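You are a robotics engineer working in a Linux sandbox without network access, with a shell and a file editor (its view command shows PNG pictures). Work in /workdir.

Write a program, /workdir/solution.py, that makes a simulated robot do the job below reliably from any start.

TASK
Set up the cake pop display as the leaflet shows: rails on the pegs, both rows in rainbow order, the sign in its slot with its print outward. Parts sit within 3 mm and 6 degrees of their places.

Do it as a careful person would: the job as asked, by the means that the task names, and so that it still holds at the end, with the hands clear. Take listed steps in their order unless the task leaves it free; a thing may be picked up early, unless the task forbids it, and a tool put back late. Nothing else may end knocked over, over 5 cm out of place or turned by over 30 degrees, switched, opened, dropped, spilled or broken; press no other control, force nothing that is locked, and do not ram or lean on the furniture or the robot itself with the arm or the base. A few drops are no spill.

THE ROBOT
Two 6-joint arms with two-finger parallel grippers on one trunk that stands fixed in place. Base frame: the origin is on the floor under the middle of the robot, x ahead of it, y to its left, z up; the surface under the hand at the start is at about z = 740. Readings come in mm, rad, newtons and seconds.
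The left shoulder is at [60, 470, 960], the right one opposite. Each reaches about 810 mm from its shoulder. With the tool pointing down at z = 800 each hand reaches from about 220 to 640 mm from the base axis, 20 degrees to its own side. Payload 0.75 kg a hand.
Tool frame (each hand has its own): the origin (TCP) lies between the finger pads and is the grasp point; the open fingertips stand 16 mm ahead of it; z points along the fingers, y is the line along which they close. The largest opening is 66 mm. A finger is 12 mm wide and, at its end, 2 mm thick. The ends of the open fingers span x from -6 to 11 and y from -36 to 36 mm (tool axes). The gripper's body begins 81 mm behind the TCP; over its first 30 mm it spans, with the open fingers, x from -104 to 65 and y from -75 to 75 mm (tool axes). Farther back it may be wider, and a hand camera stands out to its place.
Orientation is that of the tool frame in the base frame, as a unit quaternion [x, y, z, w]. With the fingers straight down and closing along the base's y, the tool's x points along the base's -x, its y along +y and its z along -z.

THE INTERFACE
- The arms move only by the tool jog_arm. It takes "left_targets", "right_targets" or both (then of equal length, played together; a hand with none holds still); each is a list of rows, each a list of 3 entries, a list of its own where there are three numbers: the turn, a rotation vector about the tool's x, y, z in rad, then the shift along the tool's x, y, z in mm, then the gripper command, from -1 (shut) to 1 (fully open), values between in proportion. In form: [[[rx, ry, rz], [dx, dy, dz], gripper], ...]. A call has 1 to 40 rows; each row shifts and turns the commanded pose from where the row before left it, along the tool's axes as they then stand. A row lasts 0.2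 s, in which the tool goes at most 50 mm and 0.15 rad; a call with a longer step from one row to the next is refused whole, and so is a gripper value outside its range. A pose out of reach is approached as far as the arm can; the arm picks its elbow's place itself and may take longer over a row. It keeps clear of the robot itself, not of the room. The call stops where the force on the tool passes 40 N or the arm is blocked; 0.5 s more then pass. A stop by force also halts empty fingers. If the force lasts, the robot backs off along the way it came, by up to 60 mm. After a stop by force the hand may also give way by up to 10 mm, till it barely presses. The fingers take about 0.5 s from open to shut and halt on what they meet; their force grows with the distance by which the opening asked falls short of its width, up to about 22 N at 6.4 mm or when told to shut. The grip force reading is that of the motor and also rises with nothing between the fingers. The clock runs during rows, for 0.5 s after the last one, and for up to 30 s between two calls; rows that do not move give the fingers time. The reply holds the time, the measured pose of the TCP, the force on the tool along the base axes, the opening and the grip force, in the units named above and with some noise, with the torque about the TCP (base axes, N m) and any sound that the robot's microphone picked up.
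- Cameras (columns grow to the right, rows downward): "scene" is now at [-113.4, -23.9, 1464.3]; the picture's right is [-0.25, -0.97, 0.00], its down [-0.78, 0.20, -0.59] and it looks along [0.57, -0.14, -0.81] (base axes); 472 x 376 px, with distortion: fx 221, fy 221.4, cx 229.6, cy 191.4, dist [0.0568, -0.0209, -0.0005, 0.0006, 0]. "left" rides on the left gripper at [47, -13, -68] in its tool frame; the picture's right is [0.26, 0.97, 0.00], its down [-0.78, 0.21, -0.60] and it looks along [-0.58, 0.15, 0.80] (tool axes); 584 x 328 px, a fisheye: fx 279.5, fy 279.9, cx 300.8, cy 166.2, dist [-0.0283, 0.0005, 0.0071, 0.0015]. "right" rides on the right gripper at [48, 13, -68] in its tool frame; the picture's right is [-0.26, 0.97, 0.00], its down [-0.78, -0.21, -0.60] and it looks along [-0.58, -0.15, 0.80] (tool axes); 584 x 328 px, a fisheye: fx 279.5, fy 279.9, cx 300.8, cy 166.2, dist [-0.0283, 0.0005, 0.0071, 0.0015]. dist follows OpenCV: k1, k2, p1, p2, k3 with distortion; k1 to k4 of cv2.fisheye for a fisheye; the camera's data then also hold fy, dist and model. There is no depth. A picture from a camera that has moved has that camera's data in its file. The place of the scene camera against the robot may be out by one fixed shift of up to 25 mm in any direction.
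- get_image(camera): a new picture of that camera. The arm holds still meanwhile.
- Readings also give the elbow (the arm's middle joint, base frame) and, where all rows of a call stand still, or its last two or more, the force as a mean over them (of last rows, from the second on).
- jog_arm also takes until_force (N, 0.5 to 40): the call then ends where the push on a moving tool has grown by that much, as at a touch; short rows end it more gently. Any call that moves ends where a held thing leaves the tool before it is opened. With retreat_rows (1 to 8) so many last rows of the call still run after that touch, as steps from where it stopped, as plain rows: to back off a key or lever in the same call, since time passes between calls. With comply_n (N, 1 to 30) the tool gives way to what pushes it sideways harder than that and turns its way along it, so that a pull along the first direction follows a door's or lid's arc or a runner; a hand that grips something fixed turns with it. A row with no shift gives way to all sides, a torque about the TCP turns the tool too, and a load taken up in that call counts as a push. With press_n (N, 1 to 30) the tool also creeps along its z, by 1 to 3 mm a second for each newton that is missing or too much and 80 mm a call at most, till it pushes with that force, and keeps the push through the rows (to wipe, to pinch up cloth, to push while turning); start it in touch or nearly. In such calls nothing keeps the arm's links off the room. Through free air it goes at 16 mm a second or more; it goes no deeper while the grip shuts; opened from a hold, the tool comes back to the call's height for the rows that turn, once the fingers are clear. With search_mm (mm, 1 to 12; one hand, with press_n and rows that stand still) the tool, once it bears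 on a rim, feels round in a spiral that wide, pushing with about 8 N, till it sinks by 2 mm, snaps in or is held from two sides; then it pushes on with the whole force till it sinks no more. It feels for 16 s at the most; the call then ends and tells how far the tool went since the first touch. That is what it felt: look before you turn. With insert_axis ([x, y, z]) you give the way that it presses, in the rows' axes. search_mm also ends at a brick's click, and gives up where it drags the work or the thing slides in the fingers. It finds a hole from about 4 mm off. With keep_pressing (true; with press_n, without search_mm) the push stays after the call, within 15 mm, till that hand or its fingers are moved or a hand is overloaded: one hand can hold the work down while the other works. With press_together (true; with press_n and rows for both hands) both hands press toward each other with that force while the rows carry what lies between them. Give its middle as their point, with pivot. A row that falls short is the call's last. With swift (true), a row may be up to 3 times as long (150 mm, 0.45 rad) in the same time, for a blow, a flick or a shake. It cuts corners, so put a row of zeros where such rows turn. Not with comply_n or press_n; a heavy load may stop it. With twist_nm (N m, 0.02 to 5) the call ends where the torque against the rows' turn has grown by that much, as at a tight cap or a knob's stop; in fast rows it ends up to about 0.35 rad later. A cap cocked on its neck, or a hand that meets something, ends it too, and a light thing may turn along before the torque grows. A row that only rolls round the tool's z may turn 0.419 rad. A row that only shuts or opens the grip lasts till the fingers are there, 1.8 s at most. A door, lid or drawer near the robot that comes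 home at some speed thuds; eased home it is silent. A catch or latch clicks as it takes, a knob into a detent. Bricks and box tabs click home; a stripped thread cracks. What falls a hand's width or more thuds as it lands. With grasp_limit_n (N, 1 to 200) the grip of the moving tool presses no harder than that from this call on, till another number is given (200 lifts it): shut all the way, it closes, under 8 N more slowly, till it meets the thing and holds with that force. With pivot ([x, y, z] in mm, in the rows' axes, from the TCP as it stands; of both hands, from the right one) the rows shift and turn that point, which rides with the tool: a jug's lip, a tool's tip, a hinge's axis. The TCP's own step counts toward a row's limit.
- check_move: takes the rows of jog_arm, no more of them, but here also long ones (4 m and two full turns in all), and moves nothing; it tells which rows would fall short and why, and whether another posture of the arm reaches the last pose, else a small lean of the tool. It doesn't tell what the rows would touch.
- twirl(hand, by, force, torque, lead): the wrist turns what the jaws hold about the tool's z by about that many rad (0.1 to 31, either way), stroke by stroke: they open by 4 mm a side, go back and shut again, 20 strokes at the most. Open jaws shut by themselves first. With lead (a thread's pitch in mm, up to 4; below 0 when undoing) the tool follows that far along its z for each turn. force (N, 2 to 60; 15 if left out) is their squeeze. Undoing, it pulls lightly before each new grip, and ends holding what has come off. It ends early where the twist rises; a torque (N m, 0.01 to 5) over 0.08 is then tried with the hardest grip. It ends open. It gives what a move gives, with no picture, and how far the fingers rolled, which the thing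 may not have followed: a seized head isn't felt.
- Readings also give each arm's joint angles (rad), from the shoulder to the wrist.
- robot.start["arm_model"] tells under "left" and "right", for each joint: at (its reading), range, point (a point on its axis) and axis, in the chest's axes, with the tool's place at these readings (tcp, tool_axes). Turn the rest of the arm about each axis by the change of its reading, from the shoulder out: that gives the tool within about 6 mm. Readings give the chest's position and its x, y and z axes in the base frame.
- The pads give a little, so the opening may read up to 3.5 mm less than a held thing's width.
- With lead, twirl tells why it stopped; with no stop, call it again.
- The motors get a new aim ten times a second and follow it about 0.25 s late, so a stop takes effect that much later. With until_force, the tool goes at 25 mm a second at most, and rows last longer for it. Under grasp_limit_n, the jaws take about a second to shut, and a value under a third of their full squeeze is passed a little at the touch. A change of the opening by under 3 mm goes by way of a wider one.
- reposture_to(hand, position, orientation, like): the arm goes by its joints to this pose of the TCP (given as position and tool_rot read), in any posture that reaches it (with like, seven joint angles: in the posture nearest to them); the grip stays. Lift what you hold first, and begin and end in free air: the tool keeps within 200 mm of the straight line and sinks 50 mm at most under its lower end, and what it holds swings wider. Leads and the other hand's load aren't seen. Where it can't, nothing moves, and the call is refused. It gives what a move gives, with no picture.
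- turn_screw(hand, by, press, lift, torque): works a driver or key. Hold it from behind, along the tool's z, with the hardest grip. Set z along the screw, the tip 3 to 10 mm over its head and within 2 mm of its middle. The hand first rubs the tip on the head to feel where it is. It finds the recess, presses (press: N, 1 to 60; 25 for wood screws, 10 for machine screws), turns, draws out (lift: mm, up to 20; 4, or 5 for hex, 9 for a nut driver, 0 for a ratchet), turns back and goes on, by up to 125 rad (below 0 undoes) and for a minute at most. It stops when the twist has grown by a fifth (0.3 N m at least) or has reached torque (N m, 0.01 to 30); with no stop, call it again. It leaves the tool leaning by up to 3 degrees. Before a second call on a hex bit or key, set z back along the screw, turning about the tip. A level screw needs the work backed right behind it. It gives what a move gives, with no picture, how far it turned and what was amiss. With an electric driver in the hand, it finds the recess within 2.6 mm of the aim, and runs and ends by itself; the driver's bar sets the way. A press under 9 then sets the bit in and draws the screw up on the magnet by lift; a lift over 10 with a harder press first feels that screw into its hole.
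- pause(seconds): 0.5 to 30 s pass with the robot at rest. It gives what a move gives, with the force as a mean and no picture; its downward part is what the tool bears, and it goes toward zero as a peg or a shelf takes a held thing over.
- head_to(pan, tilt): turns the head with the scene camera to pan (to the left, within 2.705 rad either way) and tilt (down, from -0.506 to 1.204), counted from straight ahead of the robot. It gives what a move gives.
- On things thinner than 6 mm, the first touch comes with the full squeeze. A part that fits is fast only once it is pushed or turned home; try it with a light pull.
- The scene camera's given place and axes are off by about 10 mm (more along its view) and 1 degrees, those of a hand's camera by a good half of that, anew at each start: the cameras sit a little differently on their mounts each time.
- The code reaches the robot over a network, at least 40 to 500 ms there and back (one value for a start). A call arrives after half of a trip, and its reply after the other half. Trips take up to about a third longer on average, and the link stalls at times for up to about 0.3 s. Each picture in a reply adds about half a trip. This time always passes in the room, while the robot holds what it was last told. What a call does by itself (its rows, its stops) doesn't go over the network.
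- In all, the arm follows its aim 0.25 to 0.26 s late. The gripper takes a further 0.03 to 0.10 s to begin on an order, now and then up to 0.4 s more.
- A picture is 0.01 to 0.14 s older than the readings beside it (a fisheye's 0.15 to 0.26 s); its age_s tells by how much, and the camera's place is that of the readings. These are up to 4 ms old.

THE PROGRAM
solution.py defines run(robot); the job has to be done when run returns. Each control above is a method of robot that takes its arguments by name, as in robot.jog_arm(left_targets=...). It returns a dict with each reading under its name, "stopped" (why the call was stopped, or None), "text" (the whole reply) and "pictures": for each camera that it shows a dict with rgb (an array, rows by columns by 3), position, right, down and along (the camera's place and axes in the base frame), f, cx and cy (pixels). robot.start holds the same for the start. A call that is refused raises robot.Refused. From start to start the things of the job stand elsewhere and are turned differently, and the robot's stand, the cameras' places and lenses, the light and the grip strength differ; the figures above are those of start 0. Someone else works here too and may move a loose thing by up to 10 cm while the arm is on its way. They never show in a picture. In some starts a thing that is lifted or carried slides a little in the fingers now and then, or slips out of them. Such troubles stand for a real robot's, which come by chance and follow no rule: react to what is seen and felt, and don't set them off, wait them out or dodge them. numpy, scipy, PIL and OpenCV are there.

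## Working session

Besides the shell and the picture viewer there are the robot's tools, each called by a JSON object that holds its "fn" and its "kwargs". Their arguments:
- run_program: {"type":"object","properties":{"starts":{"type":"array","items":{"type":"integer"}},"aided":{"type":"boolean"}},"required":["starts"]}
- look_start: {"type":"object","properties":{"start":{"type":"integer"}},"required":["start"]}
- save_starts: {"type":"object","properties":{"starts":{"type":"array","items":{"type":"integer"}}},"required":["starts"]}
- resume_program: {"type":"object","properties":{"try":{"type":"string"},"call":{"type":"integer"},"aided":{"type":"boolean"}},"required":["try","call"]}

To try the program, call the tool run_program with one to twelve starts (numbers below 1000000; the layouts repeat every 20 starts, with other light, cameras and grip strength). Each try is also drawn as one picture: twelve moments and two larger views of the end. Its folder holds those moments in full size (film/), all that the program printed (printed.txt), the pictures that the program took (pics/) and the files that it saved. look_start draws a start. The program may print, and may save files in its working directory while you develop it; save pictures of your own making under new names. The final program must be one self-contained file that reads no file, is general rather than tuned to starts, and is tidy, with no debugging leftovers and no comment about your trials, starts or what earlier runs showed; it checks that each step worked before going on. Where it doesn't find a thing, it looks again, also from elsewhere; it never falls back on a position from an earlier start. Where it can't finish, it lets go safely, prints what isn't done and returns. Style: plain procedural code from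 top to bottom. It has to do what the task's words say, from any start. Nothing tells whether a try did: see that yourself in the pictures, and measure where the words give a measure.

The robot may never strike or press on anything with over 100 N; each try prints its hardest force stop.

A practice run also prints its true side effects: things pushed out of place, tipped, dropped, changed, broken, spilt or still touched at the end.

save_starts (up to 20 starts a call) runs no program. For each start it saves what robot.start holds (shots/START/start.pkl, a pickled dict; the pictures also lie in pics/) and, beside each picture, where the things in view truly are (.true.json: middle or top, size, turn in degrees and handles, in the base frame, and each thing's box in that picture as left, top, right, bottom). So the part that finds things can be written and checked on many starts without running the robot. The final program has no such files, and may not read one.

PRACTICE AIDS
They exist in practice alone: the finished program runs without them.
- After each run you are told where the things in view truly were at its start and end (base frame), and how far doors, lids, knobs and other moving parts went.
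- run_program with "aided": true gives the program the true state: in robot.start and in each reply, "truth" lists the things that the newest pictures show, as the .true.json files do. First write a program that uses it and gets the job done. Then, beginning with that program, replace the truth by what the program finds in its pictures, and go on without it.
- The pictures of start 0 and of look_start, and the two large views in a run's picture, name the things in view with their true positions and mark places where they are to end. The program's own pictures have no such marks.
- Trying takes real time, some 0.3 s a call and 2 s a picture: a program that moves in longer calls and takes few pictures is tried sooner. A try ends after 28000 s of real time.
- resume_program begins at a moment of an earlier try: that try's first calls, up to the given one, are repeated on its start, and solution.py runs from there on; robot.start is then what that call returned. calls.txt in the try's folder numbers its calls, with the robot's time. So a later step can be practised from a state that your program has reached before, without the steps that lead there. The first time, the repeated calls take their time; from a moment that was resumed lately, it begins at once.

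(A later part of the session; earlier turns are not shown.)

```bash
cd /workdir; cat src/f_plan.py src/g_move.py
```

```text
# ---------------------------------------------------------------- planning

LOWEST = np.array([-2.5, -1.0, 0.3, -2.3, 0.2, -2.8])
HIGHEST = np.array([2.5, 1.39, 2.6, 2.3, 2.15, 2.8])
DOWN = spin(1, np.pi)
TIPPED = pose((0, 0, 1), (0, -0.93, 0)) @ pose((13.2, 0, 0))
STAND_OFF = 42
EASY_GRIP = 3.3
PAD = (3, 0, 10)

# For each kind of part: the openings to take it and to let it go, the least gap round the hand, its width,
# the squeeze, the height from which its place is checked, how deep it sits, how far it goes in at first,
# its pose in its seat when it is let go, the points that must fit and its equivalent turns.
# The sign is let go early and leaning back, which keeps the gripper's body off the front row.
HANDLING = {
    "rail": {"take": (54, 44, 37, 33), "leave": 42, "gap": -8, "width": 27, "force": 200,
             "over": 55, "depth": 16, "bite": 7.5, "release": pose((0, 0, 1)),
             "keys": [(0, PEG_Y, 0), (0, -PEG_Y, 0)], "turns": np.radians([0, 180])},
    "pop": {"take": (52, 42), "leave": 40, "gap": 0.5, "width": 28, "force": 8,
            "over": 80, "depth": 19.5, "bite": 7.5, "release": pose((0, 0, 1.5)),
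            "keys": [(0, 0, 0)], "turns": np.radians(np.arange(0, 360, 10))},
    "sign": {"take": (34, 18), "leave": 12, "gap": -12, "width": 6, "force": 200,
             "over": 35, "depth": 12.5, "bite": 4, "release": pose((0, 0, 8.5), (0, -0.11, 0)),
             "keys": [(0, 55, 0), (0, -55, 0)], "turns": np.zeros(1)},
}


def other_hand(hand):
    return HANDS[hand == HANDS[0]]


def held_by(hand):
    return [name for name in THINGS if FRAMES[name]["parent"] == hand]


def grips_for(name):
    """Poses of the tool in a part's frame from which it can hold the part and see it."""
    if kind_of(name) == "pop":
        sides, leans = [12, -12, 22, -22, 31, -31, 39, -39, 46, -46], [-8]
        if has_fallen(name):
            sides, leans = [0, 10, -10], [58, 66, 74, 82, 90, 98]
        return np.array([pose((0, 0, BALL_HEIGHT)) @ DOWN @ spin(0, side) @ spin(1, lean) @ pose((-3, 0, -8.5))
                         for side in np.radians(sides) for lean in np.radians(leans)])
    if kind_of(name) == "rail":
        return np.array([pose((0, 0, z)) @ spin(2, np.pi / 2) @ DOWN @ spin(1, -lean) @ pose((-3, 0, -12))
                         for z in (11, 19)[has_rolled(name):] for lean in np.radians(np.arange(5, 46, 5))])
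    return np.array([pose((0, 0, 37.5)) @ spin(2, turn) @ DOWN @ spin(1, -lean) @ pose((-3, 0, -12))
                     for turn in (np.pi / 2, -np.pi / 2) for lean in np.radians([0, 4, 8, 13, 18])])


def hand_spheres(hand, opening):
    """Spheres (x, y, z, radius) in the tool's frame that stand for the gripper."""
    slices = [(14, 1, 2.5, (0, 6)), (6, 3, 3.5, (-2, 3, 7)), (-3, 5.5, 4.5, (-4, 2, 8)), (-13, 8, 6, (-6, 1, 8)),
              (-25, 11, 8, (-9, 0, 9)), (-40, 15, 11, (-14, 2, 17)), (-60, 16, 13, (-16, 2, 20))]
    spheres = [(x, side * (opening / 2 + y), z, r) for z, y, r, xs in slices for x in xs for side in (1, -1)]
    spheres += [(x, y, -89, 16) for x in (-14, 14) for y in range(-63, 64, 18)]
    spheres += [(x, y, -103, 24) for x in (-50, -82) for y in (-13, 13)]
    spheres += [(55, -13 if hand == "left" else 13, -79, 14), (40, 0, -108, 20), (0, 0, -145, 45), (0, 0, -200, 50)]
    return np.array(spheres, float)


def load_spheres(name):
    """The same for a part in the hand."""
    if kind_of(name) == "pop":
        spheres = [(0, 0, z, 4) for z in range(2, 75, 9)] + [(0, 0, BALL_HEIGHT, BALL_RADIUS)]
    elif kind_of(name) == "rail":
        spheres = [(0, y, 12.5, 16) for y in range(-144, 145, 16)]
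    else:
        spheres = [(0, y, z, 7) for y in range(-50, 51, 10) for z in (5, 37)]
    spheres = np.array(spheres, float)
    return np.c_[carry(FRAMES[name]["local"], spheres[:, :3]), spheres[:, 3]]


def clearances(hand, tools, spheres, ignored):
    """For each tool pose, the gap between the spheres and each solid of the room."""
    points = np.einsum("nij,mj->nmi", tools[:, :3, :3], spheres[:, :3]) + tools[:, None, :3, 3]
    P = carry(inv(where("board")), points)
    off_board = np.clip((abs(P[..., :2]) - half_size("board")).max(2), 0, 8)
    gaps = [LEAFLET_X + 0.27 * P[..., 2] - P[..., 0], P[..., 2] + off_board]  # the leaflet, the board or the table
    for name in THINGS[1:] + [other_hand(hand), other_hand(hand) + " arm"]:
        if name in ignored:
            continue
        P, shape = carry(inv(where(name)), points), FRAMES[name]["shape"]
        for corners, _ in shape.get("boxes", ()):
            beyond = np.maximum(corners.min(0) - P, P - corners.max(0))
            gaps.append(np.linalg.norm(np.maximum(beyond, 0), axis=2) + np.minimum(beyond.max(2), 0))
        for a, b, r, _ in shape.get("rods", ()):
            axis = np.subtract(b, a)
            along = np.clip((P - a) @ axis / (axis @ axis + 1e-9), 0, 1)
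            gaps.append(np.linalg.norm(P - a - along[..., None] * axis, axis=2) - r)
    return (np.array(gaps) - spheres[:, 3]).min(2).T


def strain(hand, q):
    """A cost for nearing the joints' limits; infinite beyond them."""
    q = q - ARMS[hand]["errors"][0]
    margin = np.minimum(q - LOWEST, HIGHEST - q) / (0.3, 0.15, 0.45, 0.5, 0.25, 0.5)
    cost = 3 * np.square(np.maximum(1 - margin, 0)).sum(-1) + 0.03 * np.square(q[..., 5])
    return np.where(margin.min(-1) < 0, np.inf, cost)


def crowding(gap):
    return 3 * np.square(np.maximum(1 - gap / 14, 0))


def blocked_view(hand, name, tools, point):
    """For each tool pose, a cost for other pops standing between the hand's camera and a point."""
    eyes = (tools @ FRAMES[hand + " lens"]["local"])[:, None, :3, 3]
    balls = [ball_of(other) for other in THINGS if kind_of(other) == "pop" and other != name]
    return crowding(np.linalg.norm(np.cross(balls - point, unit(eyes - point)), axis=2).min(1) - BALL_RADIUS) / 2


def grip_costs(hand, name, at, grips, opening):
    """The cost of holding a part at a pose, by grip and by equivalent turn."""
    handling = HANDLING[kind_of(name)]
    tools = at @ spin(2, handling["turns"]) @ grips[:, None]
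    ways = np.array([tools, tools @ pose((0, 0, -STAND_OFF)), shifted(tools, (0, 0, handling["depth"] + 15))])
    costs = strain(hand, joints_for(hand, ways)).max(0)
    able = np.isfinite(costs)
    if not able.any():
        return costs
    tools, spheres = tools[able], hand_spheres(hand, opening)
    ignored = [name, other_hand(hand), other_hand(hand) + " arm"]
    gaps = np.minimum(*(clearances(hand, tools @ pose((0, 0, z)), spheres, ignored) for z in (0, -18)))
    costs[able] += np.where(gaps.min(1) < handling["gap"], np.inf, crowding(gaps).sum(1))
    fingertips = spheres[spheres[:, 2] > 10]
    costs[able] += 2 * np.maximum(2 - clearances(hand, tools, fingertips, ignored).min(1), 0)
    if kind_of(name) == "pop":
        costs[able] += blocked_view(hand, name, shifted(tools, (0, 0, 14)), carry(at, (0, 0, 18)))
    return costs


def plan_grip(name, goal, worst):
    """The hand, its pose on the part and its opening that suit both the part's place and its goal, or None."""
    handling, grips = HANDLING[kind_of(name)], grips_for(name)
    awkward = 2 * grips[:, 2, 2] + 0.2 * grips[:, 2] @ np.r_[PAD, 1] + 12 * abs(grips[:, 1, 2]) * (name == "sign")
    best = (worst + awkward.min(), None)
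    for hand in HANDS:
        leaving = grip_costs(hand, name, goal @ handling["release"], grips, handling["leave"]).min(1) + awkward
        for opening in handling["take"]:
            costs = grip_costs(hand, name, where(name), grips, opening) + leaving[:, None]
            costs += 32 / (opening - handling["width"])
            grip, turn = np.unravel_index(costs.argmin(), costs.shape)
            if costs.min() < best[0]:
                best = (costs.min(), (hand, spin(2, handling["turns"][turn]) @ grips[grip], opening))
                STATE["plan"] = (hand, grip, turn, opening, round(costs.min() - awkward.min(), 1))  #DEV
    return best[1]


def shift_joints(hand, q, point, shift):
    """Joint angles that shift a point of the tool (in its frame) while the wrist stays as it is."""
    q, goal = q.copy(), carry(links(hand, q)[5], point) + shift
    for _ in range(4):
        at = carry(links(hand, q)[5], point)
        q[:3] += np.linalg.solve(joint_effects(hand, q, at)[1][:3].T, goal - at)
        q[2] = max(q[2], LOWEST[2] - 0.1)
    return q


def let_down(hand, q, point, height):
    """Joint angles that take a point of the tool to a height by the shoulder alone."""
    q = q.copy()
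    for _ in range(2):
        at = carry(links(hand, q)[5], point)
        q[1] += (height - at[2]) / joint_effects(hand, q, at)[1][1, 2]
    return q


def plan_travel(hand, goal):
    """A clear way to some joint angles: up, across and down, no higher than it has to be."""
    start, held = true_joints(hand), held_by(hand)
    spheres = np.vstack([hand_spheres(hand, max(ARMS[hand]["opening"], ARMS[hand]["gap"]))]
                        + [load_spheres(name) for name in held])
    point = FRAMES[held[0]]["local"][:3, 3] if held else np.zeros(3)
    rises = (0, 35, 70, 110, 150, 200, 260)
    ups, downs = ([shift_joints(hand, q, point, (0, 0, rise)) for rise in rises] for q in (start, goal))
    best = (-np.inf, None)
    for i, j in sorted(itertools.product(range(len(rises)), repeat=2), key=lambda ij: sum(ij) + 0.1 * max(ij)):
        path = np.array(ups[:i + 1] + downs[j::-1])
        fine = np.vstack([np.linspace(a, b, int(abs(b - a).max() / 0.06) + 3) for a, b in zip(path, path[1:])])
        tools = links(hand, fine)[5]
        gaps = clearances(hand, tools, spheres, held)
        needed = [gaps[end] - 3 + 0.15 * np.linalg.norm(tools[:, :3, 3] - tools[end, :3, 3], axis=1, keepdims=True)
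                  for end in (0, -1)]
        spare = (gaps - np.minimum(np.minimum(*needed), 20)).min()
        if spare > best[0] + 1 or spare >= 0:
            best = (spare, path[1:])
            STATE["travel"] = (rises[i], rises[j], round(spare))  #DEV
        if spare >= 0:
            break
    if best[0] < -14:
        raise RuntimeError(f"no clear way for the {hand} hand")
    return best[1]


def plan_set_down(name):
    """The tool's pose that lays a held part on a clear spot of the board; a rolled rail is tipped to its next face."""
    hand, turns = FRAMES[name]["parent"], HANDLING[kind_of(name)]["turns"]
    spots = np.array([pose(spot + (0, 0, 1), (0, 0, turn)) @ tilt for spot in grid(120, 160, 20) for turn in turns
                      for tilt in [np.eye(4)] + [TIPPED] * has_rolled(name)])
    tools = where("board") @ spots @ inv(FRAMES[name]["local"])
    costs = strain(hand, joints_for(hand, tools)) + 20 * spots[:, 2, 2]
    tools, costs = tools[np.argsort(costs)[:900]], np.sort(costs)[:900]
    of_hand, of_part = (clearances(hand, tools, spheres, [name])
                        for spheres in (hand_spheres(hand, 38), load_spheres(name)))
    gaps = np.minimum(of_hand, of_part)[:, 2:]
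    return tools[(costs + crowding(gaps / 3).sum(1) + 100 * (np.minimum(of_hand.min(1), gaps.min(1)) < 1)).argmin()]


def lookouts(hand, target, bearings, slopes):
    """Joint angles at which a free hand's camera faces a point, the nearest first."""
    side = 1 if hand == "left" else -1
    tools = []
    for distance, bearing, slope in itertools.product((230, 260, 300, 350), bearings, slopes):
        facing = pose(target) @ spin(2, -side * bearing) @ spin(1, slope)
        tools.append(facing @ pose((-distance, 0, 0)) @ spin(1, np.pi / 2 + 0.3) @ pose((-47, 0, 68)))
    tools = np.array(tools)
    q = joints_for(hand, tools)
    return q[np.isfinite(strain(hand, q)) & (clearances(hand, tools, hand_spheres(hand, 66), []).min(1) > 30)]


def shows_ball(hand, q, name):
    """Whether nothing stands between a hand's camera, at these joint angles, and a pop's ball."""
    eye = (links(hand, q)[5] @ FRAMES[hand + " lens"]["local"])[:3, 3]
    rays = unit(ball_of(name) + grid(7, 7, 7) - eye)
    return (cast(solids(THINGS, pose(eye)), rays)[2] == THINGS.index(name)).mean() > 0.7


# ---------------------------------------------------------------- moving

SAG = np.array([0, 0.014, 0, 0, 0.001, 0])
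STILL = np.array([0.0007, 0.0015, 0.002, 0.002, 0.002, 0.002])


def send(robot, hand, aims, **options):
    """Sends joint aims, one a row."""
    arm = ARMS[hand]
    for first in range(0, len(aims), 40):
        part = np.vstack([arm["aim"], aims[first:first + 40]])
        tools = links(hand, part)[5]
        rows = [[turn_of(step).tolist(), step[:3, 3].tolist(), arm["opening"] / 33 - 1]
                for step in inv(tools[:-1]) @ tools[1:]]
        reply = robot.jog_arm(**{hand + "_targets": rows}, **options)
        arm["aim"] = part[-1]
        take_readings(reply)
        if reply["stopped"]:
            arm["aim"] = arm["q"] + lead_for(hand, arm["q"], np.zeros(6))
            raise RuntimeError(f"the {hand} arm stopped: {reply['stopped']}")


def paced(hand, aims, pace):
    """Cuts a line of joint aims into rows that start and end gently."""
    tools = links(hand, aims)[5]
    steps = inv(tools[:-1]) @ tools[1:]
    sizes = np.maximum(np.linalg.norm(steps[:, :3, 3], axis=1) / 47,
                       Rotation.from_matrix(steps[:, :3, :3]).magnitude() / 0.14)
    along = np.r_[0, np.cumsum(sizes + 1e-9)]
    for count in itertools.count(1):
        k = np.arange(count)
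        rows = np.minimum(np.minimum(0.45 * (k + 1), 0.08 * 2.2 ** np.minimum(k[::-1], 5)), pace)
        if rows.sum() >= along[-1]:
            break
    marks = np.cumsum(rows) * along[-1] / rows.sum()
    return np.column_stack([np.interp(marks, along, column) for column in aims.T])


def lead_for(hand, q, way):
    """How far the aim has to lead joints that go this way. The shoulder's load grows with the reach."""
    lead = way * ARMS[hand]["friction"] - SAG
    lead[1] += (0.01 * way[1] - 0.026) * (reach_to(hand, links(hand, q)[5]) / 600 - 1)
    return lead


def drive(robot, hand, path, pace=1.0, in_air=True):
    """Follows true joint angles. What is missed in free air corrects the next aims."""
    arm = ARMS[hand]
    path = np.vstack([arm["q"], path - arm["errors"].sum(0)])
    aims = [arm["aim"]]
    for a, b in zip(path, path[1:]):
        way = np.sign(b - a) * (abs(b - a) > STILL)
        aims += list(np.linspace(a + lead_for(hand, a, way), b + lead_for(hand, b, way), 16))
    send(robot, hand, paced(hand, np.array(aims), pace))
    note("drive", hand, path[0], path[-1], arm["q"], arm["aim"], way, in_air, SAG, arm["friction"])  #DEV
    if in_air:
        miss = np.clip(arm["q"] - path[-1], -0.03, 0.03)
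        arm["aim"] = arm["aim"] + 0.35 * miss
        arm["friction"] = np.clip(arm["friction"] - 0.06 * way * miss, 0.6 * FRICTION, 2 * FRICTION)


def glide(robot, hand, goal, pace=0.4, in_air=True):
    """A short straight move of the tool."""
    start = where(hand)
    step = inv(start) @ goal
    path = joints_for(hand, np.array([start @ pose(part * step[:3, 3], part * turn_of(step)) for part in (0.5, 1)]))
    if path[:, 2].min() - ARMS[hand]["errors"][0, 2] < 0.15:
        raise RuntimeError(f"out of the {hand} hand's reach")
    drive(robot, hand, path, pace, in_air)


def nudge(robot, hand, point, shift, in_air=True):
    """A fine shift of a point on the tool. The wrist, whose joints stick and jump, is left alone."""
    drive(robot, hand, shift_joints(hand, true_joints(hand), point, shift), 0.4, in_air)


def travel(robot, hand, goal):
    if abs(goal - true_joints(hand)).max() > 0.06:
        drive(robot, hand, plan_travel(hand, goal), 0.55 if held_by(hand) else 1.0)


def set_opening(robot, hand, opening, **options):
    ARMS[hand]["opening"] = opening
    send(robot, hand, np.array([ARMS[hand]["aim"]] * 2), **options)


def park(robot, hand):
    """Takes a hand to its side of the board, from where its camera sees the whole job."""
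    side = 1 if hand == "left" else -1
    if not held_by(hand):
        ARMS[hand]["opening"] = 66
    goal = np.array([-0.85 * side, -0.35, 1.9, 0, 1.25, 0]) + ARMS[hand]["errors"].sum(0)
    if THINGS:
        travel(robot, hand, goal)
    else:
        drive(robot, hand, goal)


def park_both(robot):
    for hand in HANDS:
        park(robot, hand)


def take_lookout(robot, hand, goal, opening):
    """Points a free hand's camera at a place, if there is room for that."""
    choices = lookouts(hand, carry(goal, (0, 0, 10)), (0.2, 0.4, 0.6), (0.75, 0.62))
    if len(choices) and not held_by(hand):
        ARMS[hand]["opening"] = opening
        travel(robot, hand, choices[0])
```

```bash
cd /workdir; cat src/h_job.py
```

```text
# ---------------------------------------------------------------- looking

CREEP = (0.0002, 0.0002, 0.0007, 0.12, 0.12, 0.02)
SWAY = (0.006, 0.006, 0, 0, 0, 0.02)
SEEN, GLIMPSED = 0.45, 0.33  # the shares of a thing's edges that have to be found


def unsettle(name, turn, shift):
    """Allows for a part having moved: in the fingers about the grip, else on what it stands on."""
    frame = FRAMES[name]
    if frame["parent"] in HANDS:
        tool = inv(frame["local"])
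        about_grip = np.zeros((6, 6))
        about_grip[:3, :3] = about_grip[3:, 3:] = tool[:3, :3]
        about_grip[3:, :3] = np.cross(carry(tool, (3, 0, 8)), tool[:3, :3].T).T
        about_grip *= (0.35 * turn, turn, 0.35 * turn, shift, shift / 2, shift)
        STATE["cov"][frame["terms"], frame["terms"]] += about_grip @ about_grip.T
    elif kind_of(name) == "pop":
        loosen(name, (turn / 2, turn / 2, 0, 0, 0, shift / 2))
    else:
        loosen(name, (0, 0, turn / 2, shift, shift, 0))


def look(robot, camera, *wanted, least=SEEN):
    """Corrects the model with a new picture, in which the wanted things have to be found."""
    pic = picture(robot, camera)
    held = held_by("left") + held_by("right")
    for name in THINGS:
        if name in held:
            unsettle(name, 0.008, 0.3)
        else:
            loosen(name, SWAY if kind_of(name) == "pop" else CREEP)
    held_pops = [name for name in held if kind_of(name) == "pop"]
    names = [name for name in THINGS if name not in held_pops]
    memory = remember()
    snapshot(camera, wanted)  #DEV
    shares = align(pic, names, held_pops)
    missing = [name for name in wanted if shares.get(name, 1) < least]
    if missing:
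        note("missing", camera, {name: round(shares[name], 2) for name in missing})  #DEV
        restore(memory)
        doubtful = [name for name in names if set(lineage(name)) & set(missing)]
        align(pic, [name for name in names if name not in doubtful], held_pops + doubtful)
        for name in missing:
            unsettle(name, 0.08, 6)
        align(pic, doubtful, held_pops)
        shares = align(pic, names, held_pops)
        missing = [name for name in wanted if shares.get(name, 1) < least + 0.1 * (name in missing)]
    note("look", camera, {name: round(shares.get(name, 1), 2) for name in wanted}, shares)  #DEV
    if missing:
        restore(memory)
        raise RuntimeError(f"{', '.join(missing)} not seen where expected")
    for name in set(held_pops) & set(held_by(camera)):
        find_ball(pic, name)
    return dict(pic, shares=shares)


def align_all(pics):
    return [align(pic, THINGS) for pic in pics]


def first_survey(robot):
    """With both arms out of the way, finds all parts; the head turns elsewhere till it shows them."""
    park_both(robot)
    for pan, tilt in ((-0.05, 0.92), (0.15, 0.8), (-0.25, 1.0), (0.0, 1.1)):
        robot.head_to(pan=pan, tilt=tilt)
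        memory = remember()
        pics = [picture(robot, camera) for camera in CAMERAS]
        snapshot("right", ())  #DEV
        if find_everything(pics[0]):
            align_all(pics[1:])
            if sort_pops(pics):
                align_all(pics[1:])
                return
        restore(memory)
        THINGS.clear()
    raise RuntimeError("the parts were not found")


def lose(name):
    """Takes a part out of the model; only its last place is kept."""
    set_frame(name, "board", inv(where("board")) @ where(name))
    THINGS.remove(name)
    LOST.append(name)


def find_stick(robot, name):
    """Looks at a fallen pop from several sides, and turns its model the way that its stick points."""
    hand, ways = nearest_hand(name), unit(np.random.default_rng(0).normal(size=(30000, 3)))
    votes = np.zeros(len(ways))
    for bearings in ((0.5, 0.3, 0.7), (-0.6, -0.3, 0), (1.6, 1.3, 1)):
        choices = [q for q in lookouts(hand, ball_of(name), bearings, (1.1, 0.9, 0.7)) if shows_ball(hand, q, name)]
        if choices:
            travel(robot, hand, choices[0])
            votes += stick_votes(look(robot, hand, name, least=GLIMPSED), name, ways)
    way = ways[votes.argmax()]
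    note("stick", ball_of(name).round(), way.round(2), votes.max().round(2))  #DEV
    if votes.max() < 0.6:
        raise RuntimeError(f"the stick of {name} can't be made out")
    side = unit(np.cross(way, (0, 0, 1)))
    lying = from_axes([side, np.cross(side, way), -way], ball_of(name) + BALL_HEIGHT * way)
    set_frame(name, "board", inv(where("board")) @ lying, (0, 0, 0, 2, 2, 2))


def regain(robot, name):
    """Searches for a lost part from where the hands are, then from nearer to its last place."""
    last = pose((*where(name)[:2, 3], BOARD_HEIGHT + 40))
    for nearer in (False, True):
        for hand in HANDS * nearer:
            take_lookout(robot, hand, last, 66)
        pics = [look(robot, camera) for camera in CAMERAS]
        if find_lost_pop(pics, name) if kind_of(name) == "pop" else find_lost_bar(pics, name):
            LOST.remove(name)
            THINGS.append(name)
            align_all(pics)
        park_both(robot)
        if name in THINGS and has_fallen(name):
            try:
                find_stick(robot, name)
            except RuntimeError as trouble:
                print("While searching:", trouble)
                lose(name)
            park_both(robot)
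        note("regain", name, name in THINGS, FRAMES[name]["parent"], where(name)[:3, 3].round())  #DEV
        if name in THINGS:
            return


def survey(robot):
    """With both arms out of the way, checks every part and finds again whatever has been moved or has fallen."""
    park_both(robot)
    for name in list(LOST):
        regain(robot, name)
    pic = picture(robot, "scene")
    snapshot("scene", ())  #DEV
    on_board = [name for name in LOOSE if name in THINGS and FRAMES[name]["parent"] == "board"]
    memory = remember()
    shares = align(pic, THINGS)
    moved = [name for name in on_board if shares[name] < SEEN]
    note("survey", moved, {name: round(shares[name], 2) for name in on_board})  #DEV
    restore(memory)
    for name in moved:
        find(pic, name, 128, 128, 0.6, [other for other in on_board if other not in moved])
    views = [align(pic, THINGS)]
    parts = [name for name in THINGS if kind_of(name) in HANDLING and FRAMES[name]["parent"] not in HANDS]
    for name in parts:
        unsettle(name, 0.04 * (kind_of(name) == "pop"), 0.5)
    views += [look(robot, hand)["shares"] for hand in HANDS]
    note("views", {name: [round(shares[name], 2) for shares in views] for name in parts})  #DEV
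    gone = [name for name in parts if np.mean([shares[name] for shares in views]) < 0.42]
    for name in gone:
        lose(name)
    note("lost", LOST)  #DEV
    for name in gone:
        regain(robot, name)


# ---------------------------------------------------------------- taking and placing

HOVER = 5


def close_in(robot, hand, name, grip, within):
    """Takes the open fingers to a pose on a part and corrects them till a picture shows them there."""
    glide(robot, hand, where(name) @ grip)
    seen = False
    for attempt in range(14):
        miss = carry(where(name) @ grip, PAD) - carry(where(hand), PAD)
        note("grip miss", miss.round(1))  #DEV
        if not seen and miss @ where(hand)[:3, 2] > 7:
            raise RuntimeError(f"the fingers have met something on their way to {name}")
        if np.linalg.norm(miss @ where(hand)[:3, :3] / within) > 1 + 0.1 * attempt:
            nudge(robot, hand, PAD, miss)
            seen = False
        elif seen:
            return
        else:
            look(robot, hand, name, least=GLIMPSED)
            seen = True
    raise RuntimeError(f"the fingers don't get round {name}")


def comes_loose(robot, name, holder, seat):
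    """Eases a held pop upright and half out of its hole. If a rail comes along, both are let down again."""
    hand, middle = FRAMES[name]["parent"], carry(where(holder) @ seat, (0, 0, 10))
    lean = np.cross(unit(carry(where(name), (0, 0, BALL_HEIGHT)) - middle), (0, 0, 1))
    upright = pose(middle, lean) @ pose(-middle) @ where(hand)
    for lift in (2, 11):
        glide(robot, hand, shifted(upright, (0, 0, lift)), in_air=False)
        note("ease", (where(hand)[:3, 3] - upright[:3, 3]).round(1), (1000 * turn_of(where(hand) @ inv(upright))).round(), (1000 * lean).round())  #DEV
    if kind_of(holder) != "rail":
        return True
    memory, height = remember(), FRAMES[holder]["local"][2, 3]
    loosen(holder, (0.03, 0.03, 0, 1, 1, 4))
    look(robot, hand)
    rise = FRAMES[holder]["local"][2, 3] - height
    note("rise", round(rise, 1))  #DEV
    restore(memory)
    if rise > 3.5:
        glide(robot, hand, upright, in_air=False)
    return rise <= 3.5


def pick(robot, name, hand, grip, opening):
    handling = HANDLING[kind_of(name)]
    park(robot, other_hand(hand))
    ARMS[hand]["opening"] = opening
    travel(robot, hand, joints_for(hand, where(name) @ grip @ pose((0, 0, -STAND_OFF))))
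    if kind_of(name) == "pop":
        loosen(name, IN_HOLE)
    elif has_rolled(name):
        loosen(name, FALLEN)
    look(robot, hand, name, least=GLIMPSED)
    if opening - handling["width"] < 20:
        close_in(robot, hand, name, grip @ pose((0, 0, -26)), (4, (opening - handling["width"]) / 7, 4))
    else:
        glide(robot, hand, where(name) @ grip @ pose((0, 0, -26)))
    close_in(robot, hand, name, grip, (2, 2, 2))
    before = inv(where(hand)) @ where(name)
    set_opening(robot, hand, 0, grasp_limit_n=handling["force"])
    note("gap", ARMS[hand]["gap"])  #DEV
    if not holds(hand, name):
        set_opening(robot, hand, opening)
        raise RuntimeError(f"{name} is not in the fingers")
    holder, seat = FRAMES[name]["parent"], FRAMES[name]["local"]
    set_frame(name, hand, shifted(before, (0, -carry(before @ grip, PAD)[1], 0)))
    unsettle(name, 0.04, 1.5)
    clear = where(hand)[2, 3] + handling["depth"] + 15
    if kind_of(holder) in ("block", "rail") and not comes_loose(robot, name, holder, seat):
        set_opening(robot, hand, opening)
        set_frame(name, holder, seat, IN_HOLE)
        raise RuntimeError(f"{name} jams in its hole")
    glide(robot, hand, shifted(where(hand), (0, 0, clear - where(hand)[2, 3])), in_air=False)
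    check_grip(name)


def holds(hand, name):
    return -4.5 < ARMS[hand]["gap"] - HANDLING[kind_of(name)]["width"] < 4


def check_grip(name):
    """Makes sure that a part is still in the hand."""
    if not holds(FRAMES[name]["parent"], name):
        lose(name)
        raise RuntimeError(f"{name} has left the fingers")


def withdraw(robot, hand):
    nudge(robot, hand, PAD, -STAND_OFF * where(hand)[:3, 2])


def misses(name, goal, at=None):
    """How far the points of a part that must fit are from their goals."""
    keys = HANDLING[kind_of(name)]["keys"]
    return carry(goal, keys) - carry(where(name) if at is None else at, keys)


def base_of(name):
    """What stands on the board and bears a thing."""
    return list(lineage(name))[-2]


def watch(robot, name, holder, cameras):
    """Looks at a held part over its seat. Gives whether the end that has to go in could be made out."""
    check_grip(name)
    pic = look(robot, cameras[0], name, base_of(holder))
    for camera in cameras[1:]:
        look(robot, camera)
    level = where(holder)[2, 3] + WOOD_TOP
    return kind_of(name) != "pop" or find_tip(pic, name, level, 4.5) or find_tip(pic, name, level, 24)


def seek_tip(robot, name, holder, cameras):
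    """Watches a held part, and moves a pop across the rail till its stick's end shows against the wood."""
    for across in (0, -13, 26):
        if across:
            note("seek", across)  #DEV
            nudge(robot, FRAMES[name]["parent"], FRAMES[name]["local"][:3, 3], (across, 0, 3))
        if watch(robot, name, holder, cameras):
            return
    raise RuntimeError(f"the stick of {name} can't be made out")


def line_up(robot, name, holder, mouth, cameras):
    """Brings a held part to rest where the shoulder alone will let it down into the mouth of its seat."""
    frame, hand = FRAMES[name], FRAMES[name]["parent"]
    seen = watch(robot, name, holder, cameras)
    for attempt in range(30):
        goal, foot, slack = where(holder) @ mouth, frame["local"][:3, 3], 1 + 0.04 * attempt
        q = let_down(hand, true_joints(hand), foot, goal[2, 3])
        landing, height = links(hand, q)[5] @ frame["local"], where(name)[2, 3] - goal[2, 3]
        miss = misses(name, goal, landing)
        skew, lean = miss - miss.mean(0), np.linalg.norm(goal[:3, 2] - landing[:3, 2])
        note("line", attempt, np.r_[miss.mean(0)[:2], height].round(1), skew[0].round(1), round(lean, 3))  #DEV
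        if lean > 0.03 * slack or (abs(skew) > np.array((0.6, 0.6, 1.2)) * slack).any():
            q = joints_for(hand, goal @ inv(frame["local"]))
        elif np.linalg.norm(miss.mean(0)) > 0.65 * slack or abs(height - HOVER) > 2.5:
            q = shift_joints(hand, q, foot, miss.mean(0))
        elif seen:
            return
        else:
            seek_tip(robot, name, holder, cameras)
            seen = True
            continue
        if q[2] - ARMS[hand]["errors"][0, 2] < 0.15:
            break
        drive(robot, hand, let_down(hand, q, foot, goal[2, 3] + HOVER), 0.4)
        seen = False
    raise RuntimeError(f"{name} could not be lined up")


def slides_home(robot, name, holder, mouth, cameras):
    """Opens the fingers just enough to guide the sign. Gives whether it slid down its slot; if not, grips again."""
    hand = FRAMES[name]["parent"]
    set_opening(robot, hand, HANDLING[name]["leave"])
    loosen(name, (0.02, 0.06, 0, 0.5, 0.5, 5))
    look(robot, cameras[0], name)
    note("slid", misses(name, where(holder) @ mouth).round(1))  #DEV
    if misses(name, where(holder) @ mouth)[:, 2].mean() > 4:
        return True
    set_opening(robot, hand, 0)
    loosen(name, (0.02, 0.06, 0.02, 1, 0.5, 1))
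    return False


def goes_home(robot, name, holder, release, cameras):
    """Takes a part on to the bottom of its seat and lets go if it got there. Gives whether it did."""
    hand = FRAMES[name]["parent"]
    grasped = carry(inv(FRAMES[name]["local"]), PAD)
    nudge(robot, hand, PAD, carry(where(holder) @ release, grasped) - carry(where(name), grasped), in_air=False)
    unsettle(name, 0.02, 1)
    watch(robot, name, holder, cameras[:1])
    note("down", misses(name, where(holder) @ release).round(1))  #DEV
    if misses(name, where(holder) @ release)[:, 2].min() < 9 - HANDLING[kind_of(name)]["depth"]:
        return False
    set_opening(robot, hand, HANDLING[kind_of(name)]["leave"])
    return True


def goes_in(robot, name, holder, mouth, release, cameras):
    """Lets a lined-up part down a little, and all the way if it entered. If it didn't, it is lifted again."""
    hand, handling = FRAMES[name]["parent"], HANDLING[kind_of(name)]
    foot, level = FRAMES[name]["local"][:3, 3], (where(holder) @ mouth)[2, 3]
    for bite in handling["bite"] + np.array([0, 3, 6]):
        drive(robot, hand, let_down(hand, true_joints(hand), foot, level - bite), 0.3, in_air=False)
        if where(name)[2, 3] < level - handling["bite"] + 2.8:
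            break
    unsettle(name, 0.02, 1)
    seen = watch(robot, name, holder, cameras)
    miss = misses(name, where(holder) @ mouth)
    depth, aside = miss[:, 2].min(), abs(miss[:, :2]).max()
    note("bite", miss.round(1), seen)  #DEV
    if name == "sign":
        if depth > -3 and aside < 3.5 and slides_home(robot, name, holder, mouth, cameras):
            return True
    elif seen and depth > 3.2 and aside < 2.5 and goes_home(robot, name, holder, release, cameras):
        return True
    drive(robot, hand, let_down(hand, true_joints(hand), foot, level + HOVER + 2), 0.4, in_air=False)
    unsettle(name, 0.02, 1)
    return False


def carry_over(robot, name, holder, mouth):
    """Takes a held part over its seat, which is checked from higher up. Gives the cameras that watch it."""
    frame, hand = FRAMES[name], FRAMES[name]["parent"]
    near, cameras = shifted(mouth, (0, 0, 13)), [hand]
    q = joints_for(hand, where(holder) @ near @ inv(frame["local"]))
    travel(robot, hand, shift_joints(hand, q, frame["local"][:3, 3], (0, 0, HANDLING[kind_of(name)]["over"])))
    check_grip(name)
    unsettle(name, 0.04, 1.5)
    if kind_of(name) != "pop":
        cameras.insert(0, other_hand(hand))
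        take_lookout(robot, cameras[0], where(holder) @ mouth, 16)
        check_grip(name)
    look(robot, cameras[0], name, base_of(holder), least=GLIMPSED)
    travel(robot, hand, joints_for(hand, where(holder) @ near @ inv(frame["local"])))
    unsettle(name, 0.02, 1)
    return cameras


def turn_costs(name, goal):
    """The cost of setting a held part down at a pose, for each of its equivalent turns."""
    frame, handling = FRAMES[name], HANDLING[kind_of(name)]
    grips = inv(frame["local"])[None]
    return grip_costs(frame["parent"], name, goal @ handling["release"], grips, handling["leave"])[0]


def place(robot, name, holder, seat):
    frame, handling = FRAMES[name], HANDLING[kind_of(name)]
    hand, release = frame["parent"], seat @ handling["release"]
    mouth = shifted(release, (0, 0, handling["depth"] - handling["release"][2, 3]))
    turn = handling["turns"][turn_costs(name, where(holder) @ seat).argmin()]
    set_frame(name, hand, frame["local"] @ spin(2, -turn))
    cameras = carry_over(robot, name, holder, mouth)
    for _ in range(7):
        line_up(robot, name, holder, mouth, cameras)
        if goes_in(robot, name, holder, mouth, release, cameras):
            break
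    else:
        raise RuntimeError(f"{name} does not go in")
    set_frame(name, holder, seat, IN_HOLE if kind_of(name) == "pop" else IN_SLOT)
    loosen(name, (0.02 * (name == "sign"), 0, 0, 0, 0, 3 * (kind_of(name) != "pop")))
    withdraw(robot, hand)
    look(robot, cameras[0], name)
    note("seated", misses(name, where(holder) @ seat).round(1), turn_of(frame["local"]).round(3))  #DEV


def set_down(robot, name):
    """Lays a held part on the board. How it comes to lie is left to the next survey."""
    hand, tool = FRAMES[name]["parent"], plan_set_down(name)
    travel(robot, hand, joints_for(hand, shifted(tool, (0, 0, 20))))
    glide(robot, hand, tool, in_air=False)
    set_opening(robot, hand, HANDLING[kind_of(name)]["width"] + 9)
    note("set down", where(name)[:3, 3].round(), turn_of(where(name)).round(2))  #DEV
    lose(name)
    withdraw(robot, hand)


# ---------------------------------------------------------------- the job


def in_place(name, holder, seat):
    """A part that is in the fingers, on something else, rolled over or lost is not in place."""
    miss = np.linalg.norm(misses(name, where(holder) @ seat), axis=1).max()
    return FRAMES[name]["parent"] == holder and not has_rolled(name) and miss < (9 if kind_of(name) == "pop" else 3)


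def rail_of(row):
    return next((name for name in RAILS if in_place(name, "stand", pose(RAIL_SEATS[row]))), None)


def nearest_hand(name):
    return min(HANDS, key=lambda hand: reach_to(hand, where(name)))


def in_block(name):
    return kind_of(FRAMES[name]["parent"]) == "block"


def open_moves():
    """The moves that are left of the first unfinished step, the most urgent first: part, holder and seat."""
    for row in ("front", "back"):
        if not rail_of(row):
            spare = [name for name in THINGS if kind_of(name) == "rail" and name not in map(rail_of, RAIL_SEATS)]
            spare.sort(key=lambda name: (FRAMES[name]["parent"] == "board", has_rolled(name), where(name)[0, 3]))
            return [(name, "stand", pose(RAIL_SEATS[row])) for name in spare if "rail" not in map(kind_of, LOST)]
    spare = [name for name in THINGS + LOST if kind_of(name) == "pop"]
    for row in ("back", "front"):
        rail, moves = rail_of(row), []
        for colour, seat in zip(RAINBOW, hole_seats(rail)):
            goal = where(rail) @ seat
            *_, name = min((not in_place(pop, rail, seat), pop in LOST, has_fallen(pop), in_block(pop),
                            reach_to(nearest_hand(pop), goal), pop) for pop in spare if colour in pop)
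            spare.remove(name)
            if name in THINGS and not in_place(name, rail, seat):
                hand = nearest_hand(name)
                rank = (in_block(name), hand != STATE.get("busy"), -reach_to(hand, goal))
                moves.append((rank, (name, rail, seat)))
        if moves:
            return [move for _, move in sorted(moves, key=lambda ranked: ranked[0])]
    move = ("sign", "stand", pose(SIGN_SEAT))
    return [] if "sign" in LOST or in_place(*move) else [move]


def free_holes():
    """The rails' empty holes, first those that both hands reach best."""
    holes = empty_holes([rail for rail in map(rail_of, RAIL_SEATS) if rail])
    return sorted(holes, key=lambda hole: max(reach_to(hand, where(hole[0]) @ hole[1]) for hand in HANDS))


def spare_seats(name):
    """Where a part can be put for a while."""
    return free_holes() + empty_holes(BLOCKS) if kind_of(name) == "pop" else []


def put_into(robot, name, seats):
    """Puts a held part into the first of some seats that its grip allows, or else lays it down."""
    for holder, seat in seats:
        if not has_rolled(name) and np.isfinite(turn_costs(name, where(holder) @ seat).min()):
            place(robot, name, holder, seat)
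            return
    set_down(robot, name)
    raise RuntimeError(f"{name} had to be laid down")


def next_move(robot):
    """Takes a part to its seat, or a pop that no one grip gets there to another hole first."""
    moves = open_moves()
    for name in held_by("left") + held_by("right"):
        put_into(robot, name, [goal for part, *goal in moves if part == name] + spare_seats(name))
        return
    for name, *goal in moves:
        options = [(goal, np.inf)]
        if in_block(name):
            options = [(goal, EASY_GRIP)] + [(hole, np.inf) for hole in free_holes()]
        elif has_fallen(name):
            options += [(hole, np.inf) for hole in spare_seats(name)]
        elif name in RAILS:
            options = options * (not has_rolled(name)) + [((name, np.eye(4)), np.inf)]
        for (holder, seat), worst in options:
            plan = plan_grip(name, where(holder) @ seat, worst)
            if plan:
                STATE["busy"] = plan[0]
                note("bring", name, holder, seat[:3, 3], STATE["plan"])  #DEV
                pick(robot, name, *plan)
                return
    raise RuntimeError(f"no hand can bring {moves[0][0]} to its place")


def back_off(robot):
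    """Draws the hands, and what they hold, straight out of whatever they are in."""
    for hand in HANDS:
        for name in held_by(hand):
            if holds(hand, name):
                nudge(robot, hand, FRAMES[name]["local"][:3, 3], (0, 0, 12), in_air=False)
                glide(robot, hand, shifted(where(hand), (0, 0, 20)), in_air=False)
            else:
                lose(name)
        if not held_by(hand) and where(hand)[2, 3] < BOARD_HEIGHT + 190:
            withdraw(robot, hand)


def let_go(robot):
    """Puts away or lays down what the hands still hold, and takes them out of the way."""
    for hand, attempt in itertools.product(HANDS, range(3)):
        try:
            for name in held_by(hand):
                check_grip(name)
                put_into(robot, name, [] if attempt else spare_seats(name))
            park(robot, hand)
        except (RuntimeError, robot.Refused) as trouble:
            print("While letting go:", trouble)


def left_undone():
    undone = []
    for row in ("back", "front"):
        rail = rail_of(row)
        if rail:
            undone += [f"the {colour} pop of the {row} row" for colour, seat in zip(RAINBOW, hole_seats(rail))
                       if not any(colour in name and in_place(name, rail, seat) for name in THINGS)]
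        else:
            undone.append(f"the {row} rail with its row")
    return undone + ["the sign"] * (not in_place("sign", "stand", pose(SIGN_SEAT)))


def run(robot):
    new_model(robot.start)
    for _ in range(16):
        try:
            if THINGS:
                back_off(robot)
                survey(robot)
            else:
                first_survey(robot)
            while open_moves():
                next_move(robot)
            survey(robot)
            if not open_moves():
                break
        except (RuntimeError, robot.Refused) as trouble:
            print("Looking again:", trouble)
            note("trouble", str(trouble))  #DEV
    let_go(robot)
    undone = left_undone() if THINGS else ["the whole display"]
    print("Not done: " + ", ".join(undone) + "." if undone else "The display is set up.")
```

```bash
cd /workdir/dev; cat build.py devlog.py drop.py r6.py lg.py q4.py
```

```text
import sys,glob
src=''.join(open(f).read() for f in sorted(glob.glob('/workdir/src/*.py')))
if sys.argv[1:]==['final']:
    src=''.join(l for l in src.splitlines(True) if not l.rstrip().endswith('#DEV'))
else:
    src+=open('/workdir/dev/devlog.py').read()
    for f in sys.argv[1:]: src+='\n'+open(f).read()
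open('/workdir/solution.py','w').write(src)
compile(src,'solution.py','exec');print(len(src.splitlines()),'lines')


# ---- development wrapper
import pickle as _pickle, copy as _copy, time as _time, traceback as _tb
_LOG = []
_C = {"n": 0, "t": 0.0}
def note(*a):
    _LOG.append((_C["n"], _C["t"]) + _copy.deepcopy(a))
def snapshot(camera, wanted):
    note("state", camera, wanted, {k: dict(v) for k, v in FRAMES.items()}, list(THINGS), {k: dict(v) for k, v in ARMS.items()},
         {k: (v.astype(np.float32) if k == "cov" else v) for k, v in STATE.items() if k not in ("shown",)})
class _Robot:
    def __init__(self, robot):
        self._r = robot; self.start = robot.start; self.Refused = robot.Refused
    def __getattr__(self, name):
        def call(**kw):
            if _C["t"] > _C.get("limit", 1000): raise KeyboardInterrupt("time limit")
            r = getattr(self._r, name)(**kw)
            _C["n"] += 1; _C["t"] = r.get("t", _C["t"])
            slim = {k: v for k, v in r.items() if k not in ("pictures", "text")}
            if r.get("stopped"): slim["text"] = r["text"]
            slim["pictures"] = {c: {k: v for k, v in p.items() if k != "rgb"} for c, p in r.get("pictures", {}).items()}
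            note("call", name, {k: (len(v) if k.endswith("targets") else v) for k, v in kw.items()}, slim, _time.process_time(), _time.time())
            return r
        return call
_run = run
def run(robot):
    note("start", {k: v for k, v in robot.start.items()})
    try:
        (globals().get("dev_run") or _run)(_Robot(robot))
    except BaseException:
        print(_tb.format_exc()[-700:])
    finally:
        snapshot(None, ())
        _pickle.dump(_LOG, open("log.pkl", "wb"))
        print("t", _C["t"], "calls", _C["n"], "cpu", round(_time.process_time()))
# practice only: opens the fingers for a moment in a chosen call of a carry
class _Dropper:
    def __init__(s, robot, choose):
        s._r = robot; s.start = robot.start; s.Refused = robot.Refused; s.choose = choose; s.cur = None; s.n = 0
        s.rng = np.random.default_rng(int(abs(sum(robot.start["left_position"])) * 10 + robot.start["pictures"]["scene"]["rgb"].sum()))
    def __getattr__(s, k): return getattr(s._r, k)
    def jog_arm(s, **kw):
        hand = "left" if "left_targets" in kw else "right"; key = hand + "_targets"; rows = kw[key]
        if not (held_by("left") + held_by("right")): s.cur = None
        if held_by(hand):
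            name = held_by(hand)[0]
            if s.cur is None: s.n += 1; s.cur = [0, s.choose(s.n, name, s.rng)]
            before, s.cur[0] = s.cur[0], s.cur[0] + len(rows)
            if s.cur[1] is not None and before <= s.cur[1] < s.cur[0]:
                rows = rows[:min(s.cur[1] - before + 1, 36)]
                T = links(hand, ARMS[hand]["aim"])[5]
                for r, d, g in rows: T = T @ pose(d, r)
                w = (HANDLING[kind_of(name)]["width"] + 6) / 33 - 1
                rep = s._r.jog_arm(**{key: rows + [[[0, 0, 0], [0, 0, 0], w]] * 2})
                take_readings(rep); print("drop", name, "row", s.cur[1], where(name)[:3, 3].round()); note("drop", name, where(name))
                q = ARMS[hand]["q"]; st = inv(T) @ links(hand, q + lead_for(hand, q, np.zeros(6)))[5]
                rep = s._r.jog_arm(**{key: [[turn_of(st).tolist(), st[:3, 3].tolist(), -1]] + [[[0, 0, 0], [0, 0, 0], -1]] * 4})
                return dict(rep, stopped="practice drop")
        return s._r.jog_arm(**kw)
_open_moves = open_moves
def open_moves():
    return [m for m in _open_moves() if kind_of(m[0]) == "rail"]
def dev_run(robot):
    done = set()
    def choose(n, name, rng):
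        if name in done: return None
        done.add(name); return int(rng.integers(6, 14))
    _run(_Dropper(robot, choose))
def left_undone(): return [str([rail_of(r) for r in RAIL_SEATS]), str(LOST)]
_C["limit"] = 420
import builtins as _b
def print(*a):
    if "practice drop" not in str(a): _b.print(*a)
exec(open('/workdir/dev/v.py').read())
def note(*a): pass
def snapshot(*a): pass
def rd(run,s): return glob.glob(f'/workdir/runs/{run:03d}_*start{s}')[0]
_cache={}
def log(run,s):
    if (run,s) not in _cache:
        _cache.clear(); _cache[run,s]=pickle.load(open(rd(run,s)+'/log.pkl','rb'))
    return _cache[run,s]
def getpic(run,s,n):
    e=[e for e in log(run,s) if e[0]==n and e[2]=='call'][0]
    c,p=list(e[5]['pictures'].items())[0]
    k=len([x for x in log(run,s) if x[0]<=n and x[2]=='call' and c in x[5]['pictures']])
    f=sorted(glob.glob(f'{rd(run,s)}/pics/*_{c}.png'),key=lambda f:int(os.path.basename(f).split('_')[0]))[k]
    return dict(p,camera=c,rgb=np.ascontiguousarray(cv2.imread(f)[...,::-1]))
def setstate(e):
    for store in (FRAMES, THINGS, ARMS, STATE): store.clear()
    e=copy.deepcopy(e)
    FRAMES.update(e[5]);THINGS.extend(e[6]);ARMS.update(e[7]);STATE.update(e[8]);STATE['cov']=STATE['cov'].astype(float)
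    for n in THINGS: FRAMES[n]['shape']=pop_shape(n.split()[1]) if kind_of(n)=='pop' else SHAPES[kind_of(n)]
    return e[3],e[4]
def state(run,s,n): return setstate([e for e in log(run,s) if e[0]==n and e[2]=='state'][0])
def looks(run,s): return [e[0] for e in log(run,s) if e[2]=='state' and e[3]]
def show(run,s,kinds=None,lo=0,hi=9999,skip=('state','call','start','drive')):
    for e in log(run,s):
        if lo<=e[0]<=hi and (e[2] in kinds if kinds else e[2] not in skip):
            print(e[0],e[1],*[str(x).replace('np.float64','').replace('np.int64','').replace('\n','') for x in (e[2:5] if e[2]=='look' else e[2:])])
class Still:
    def __init__(s,p): s.p=p
    def get_image(s,camera): return {'pictures':{camera:s.p}}
def relook(run,s,n,sc=1.2):
    c,w=state(run,s,n);p=getpic(run,s,n)
    try: sh=look(Still(p),c,*w)
    except RuntimeError as e: print(n,e)
    return overlay(p,sc)
def view(items,cols=2,sc=1.2):
    mont([relook(*i,sc) for i in items],cols,'/workdir/tmp/m.png',1,[str(i) for i in items])
def brief(run,s,lo=0,hi=9999):
    out=''
    f=lambda a:','.join('%.1f'%x for x in np.ravel(a))
    for e in log(run,s):
        if not lo<=e[0]<=hi: continue
        k=e[2]
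        if k=='bring': out+=f'\n#{e[0]} t{e[1]:.0f} {e[3]}->{e[4]} {e[5][1]:.0f} {e[6][0]} g{e[6][1]}/{e[6][3]}:'
        elif k=='look' and e[4]: out+=' '+'/'.join('%d'%(100*v) for v in e[4].values())
        elif k=='grip miss': out+=f' G({f(e[3])})'
        elif k=='gap': out+=f' gap{e[3]}'
        elif k=='line': out+=f' L({f(e[4])}'+(f'|{f(e[5])}' if abs(e[5]).max() else '')+f'|{e[6]*1000:.0f})'
        elif k in('bite','down','seated','lean','free'): out+=f' #{e[0]}{k}({f(e[3])})'
        elif k not in ('state','call','start','drive','look'): out+=f' [#{e[0]} {k} '+' '.join(str(x).replace('np.float64','') for x in e[3:])+']'
    print(s,out)
def short(run,s,lo=0,hi=9999):
    out='';n={'G':0,'L':0}
    f=lambda a:','.join('%.1f'%x for x in np.ravel(a))
    for e in log(run,s):
        if not lo<=e[0]<=hi: continue
        k=e[2]
        if k=='bring': out+=f'\n#{e[0]} t{e[1]:.0f} {e[3]} {e[6][0][0]}{e[6][1]}:'
        elif k=='look' and e[4]: out+=' %d'%(100*min(e[4].values()))
        elif k=='drive': out+='.'
        elif k=='gap': out+=f' gap{e[3]}'
        elif k in('bite','seated','slid','seek','free'): out+=f' #{e[0]}{k[:3]}({f(e[3])})'
        elif k=='missing': out+=f' M#{e[0]}'
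        elif k=='trouble': out+=f' [#{e[0]} {e[3]}]'
        elif k=='lost': out+=f' lost{e[3]}'
        elif k=='survey': out+=f' S{e[3]}'
    print(s,out)
def truths(run,s):
    for e in log(run,s):
        if e[2]=='call' and e[3]=='get_image' or e[2]=='call' and 'truth' in e[5]:
            t=e[5].get('truth') or []
            yield e[0],(t['things'] if isinstance(t,dict) else t)
def crop(run,s,n,name=None,sc=2.4,half=(80,70),z=40,both=False):
    c,w=state(run,s,n);name=name or (w[0] if w else held_by(c)[0]);p=getpic(run,s,n)
    try: sh=look(Still(p),c,*w)
    except RuntimeError as e: print(n,e)
    uv=project(p,carry(inv(where(c+' lens'))@where(name),(0,0,z)))
    f=lambda im:np.ascontiguousarray(cv2.getRectSubPix(im,(int(2*half[0]*sc),int(2*half[1]*sc)),tuple(map(float,uv*sc)))[::-1,::-1])
    a=f(overlay(p,sc,flip=False))
    return np.hstack([a,f(cv2.resize(p['rgb'],None,fx=sc,fy=sc,interpolation=cv2.INTER_CUBIC))]) if both else a
def crops(items,cols=4,**k):
    mont([crop(*i,**k) for i in items],cols,'/workdir/tmp/m.png',1,[str(i) for i in items])
def calls(run,s,lo,hi):
    for e in log(run,s):
        if e[2]=='call' and e[3]=='jog_arm' and lo<=e[0]<=hi:
            h='left' if 'left_targets' in e[4] else 'right'
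            print(e[0],e[1],h,e[4][h+'_targets'],*[e[5][h+k] for k in ('_position','_finger_gap','_force')],np.array(e[5][h+'_joint angles'])[JOINTS])
def surveys(run,s): return [e[0] for e in log(run,s) if e[2]=='survey']
def survey_pics(run,s,n):
    state(run,s,n)
    pics=[prepared(getpic(run,s,n+k),c) for k,c in enumerate(CAMERAS)]
    align_all(pics)
    for name in FRAMES:
        if kind_of(name) in HANDLING and name not in THINGS: FRAMES[name]['shape']=pop_shape(name.split()[1]) if kind_of(name)=='pop' else SHAPES[kind_of(name)]
    return pics
def br(*a):
    import io,contextlib,re
    f=io.StringIO()
    with contextlib.redirect_stdout(f): brief(*a)
    print(re.sub(r"\{.*?\}","",f.getvalue()).replace('\n [',' ['))
exec(open('lg.py').read())
f=lambda a:','.join('%.0f'%x for x in np.ravel(a))
r=int(sys.argv[1])
for s in map(int,sys.argv[2:]):
    L=log(r,s);T=dict(truths(r,s));print('\n==',s,end='')
    for e in L:
        if e[2]=='bring':
            n=min(k for k in T if k>e[0] and any(x[0]==k and x[2]=='state' for x in L)); state(r,s,n); T0=where(e[3]); c=carry(T0,(0,0,13))
            rs=sorted([t for t in T[n] if 'rail' in t['name']],key=lambda t:np.linalg.norm(t['centre']-c))[0]
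            print(f"\n#{e[0]} {e[3]} {'R' if has_rolled(e[3]) else 'U'} true {f(rs['centre'])} t{rs.get('tilt',0)} err {f(c-rs['centre'])} roll {turn_of(T0)[1]:.2f} {e[6][0][0]} g{e[6][1]}/{e[6][3]} c{e[6][4]}:",end='')
        elif e[2]=='look' and e[4]: print(' %d'%(100*min(e[4].values())),end='')
        elif e[2]=='grip miss': print(f' G({f(e[3])})',end='')
        elif e[2]=='gap': print(' gap',e[3],end='')
        elif e[2]=='set down': print(' SD',f(e[3]),e[4],end='')
        elif e[2]=='trouble': print(' !',e[3][4:24],end='')
```

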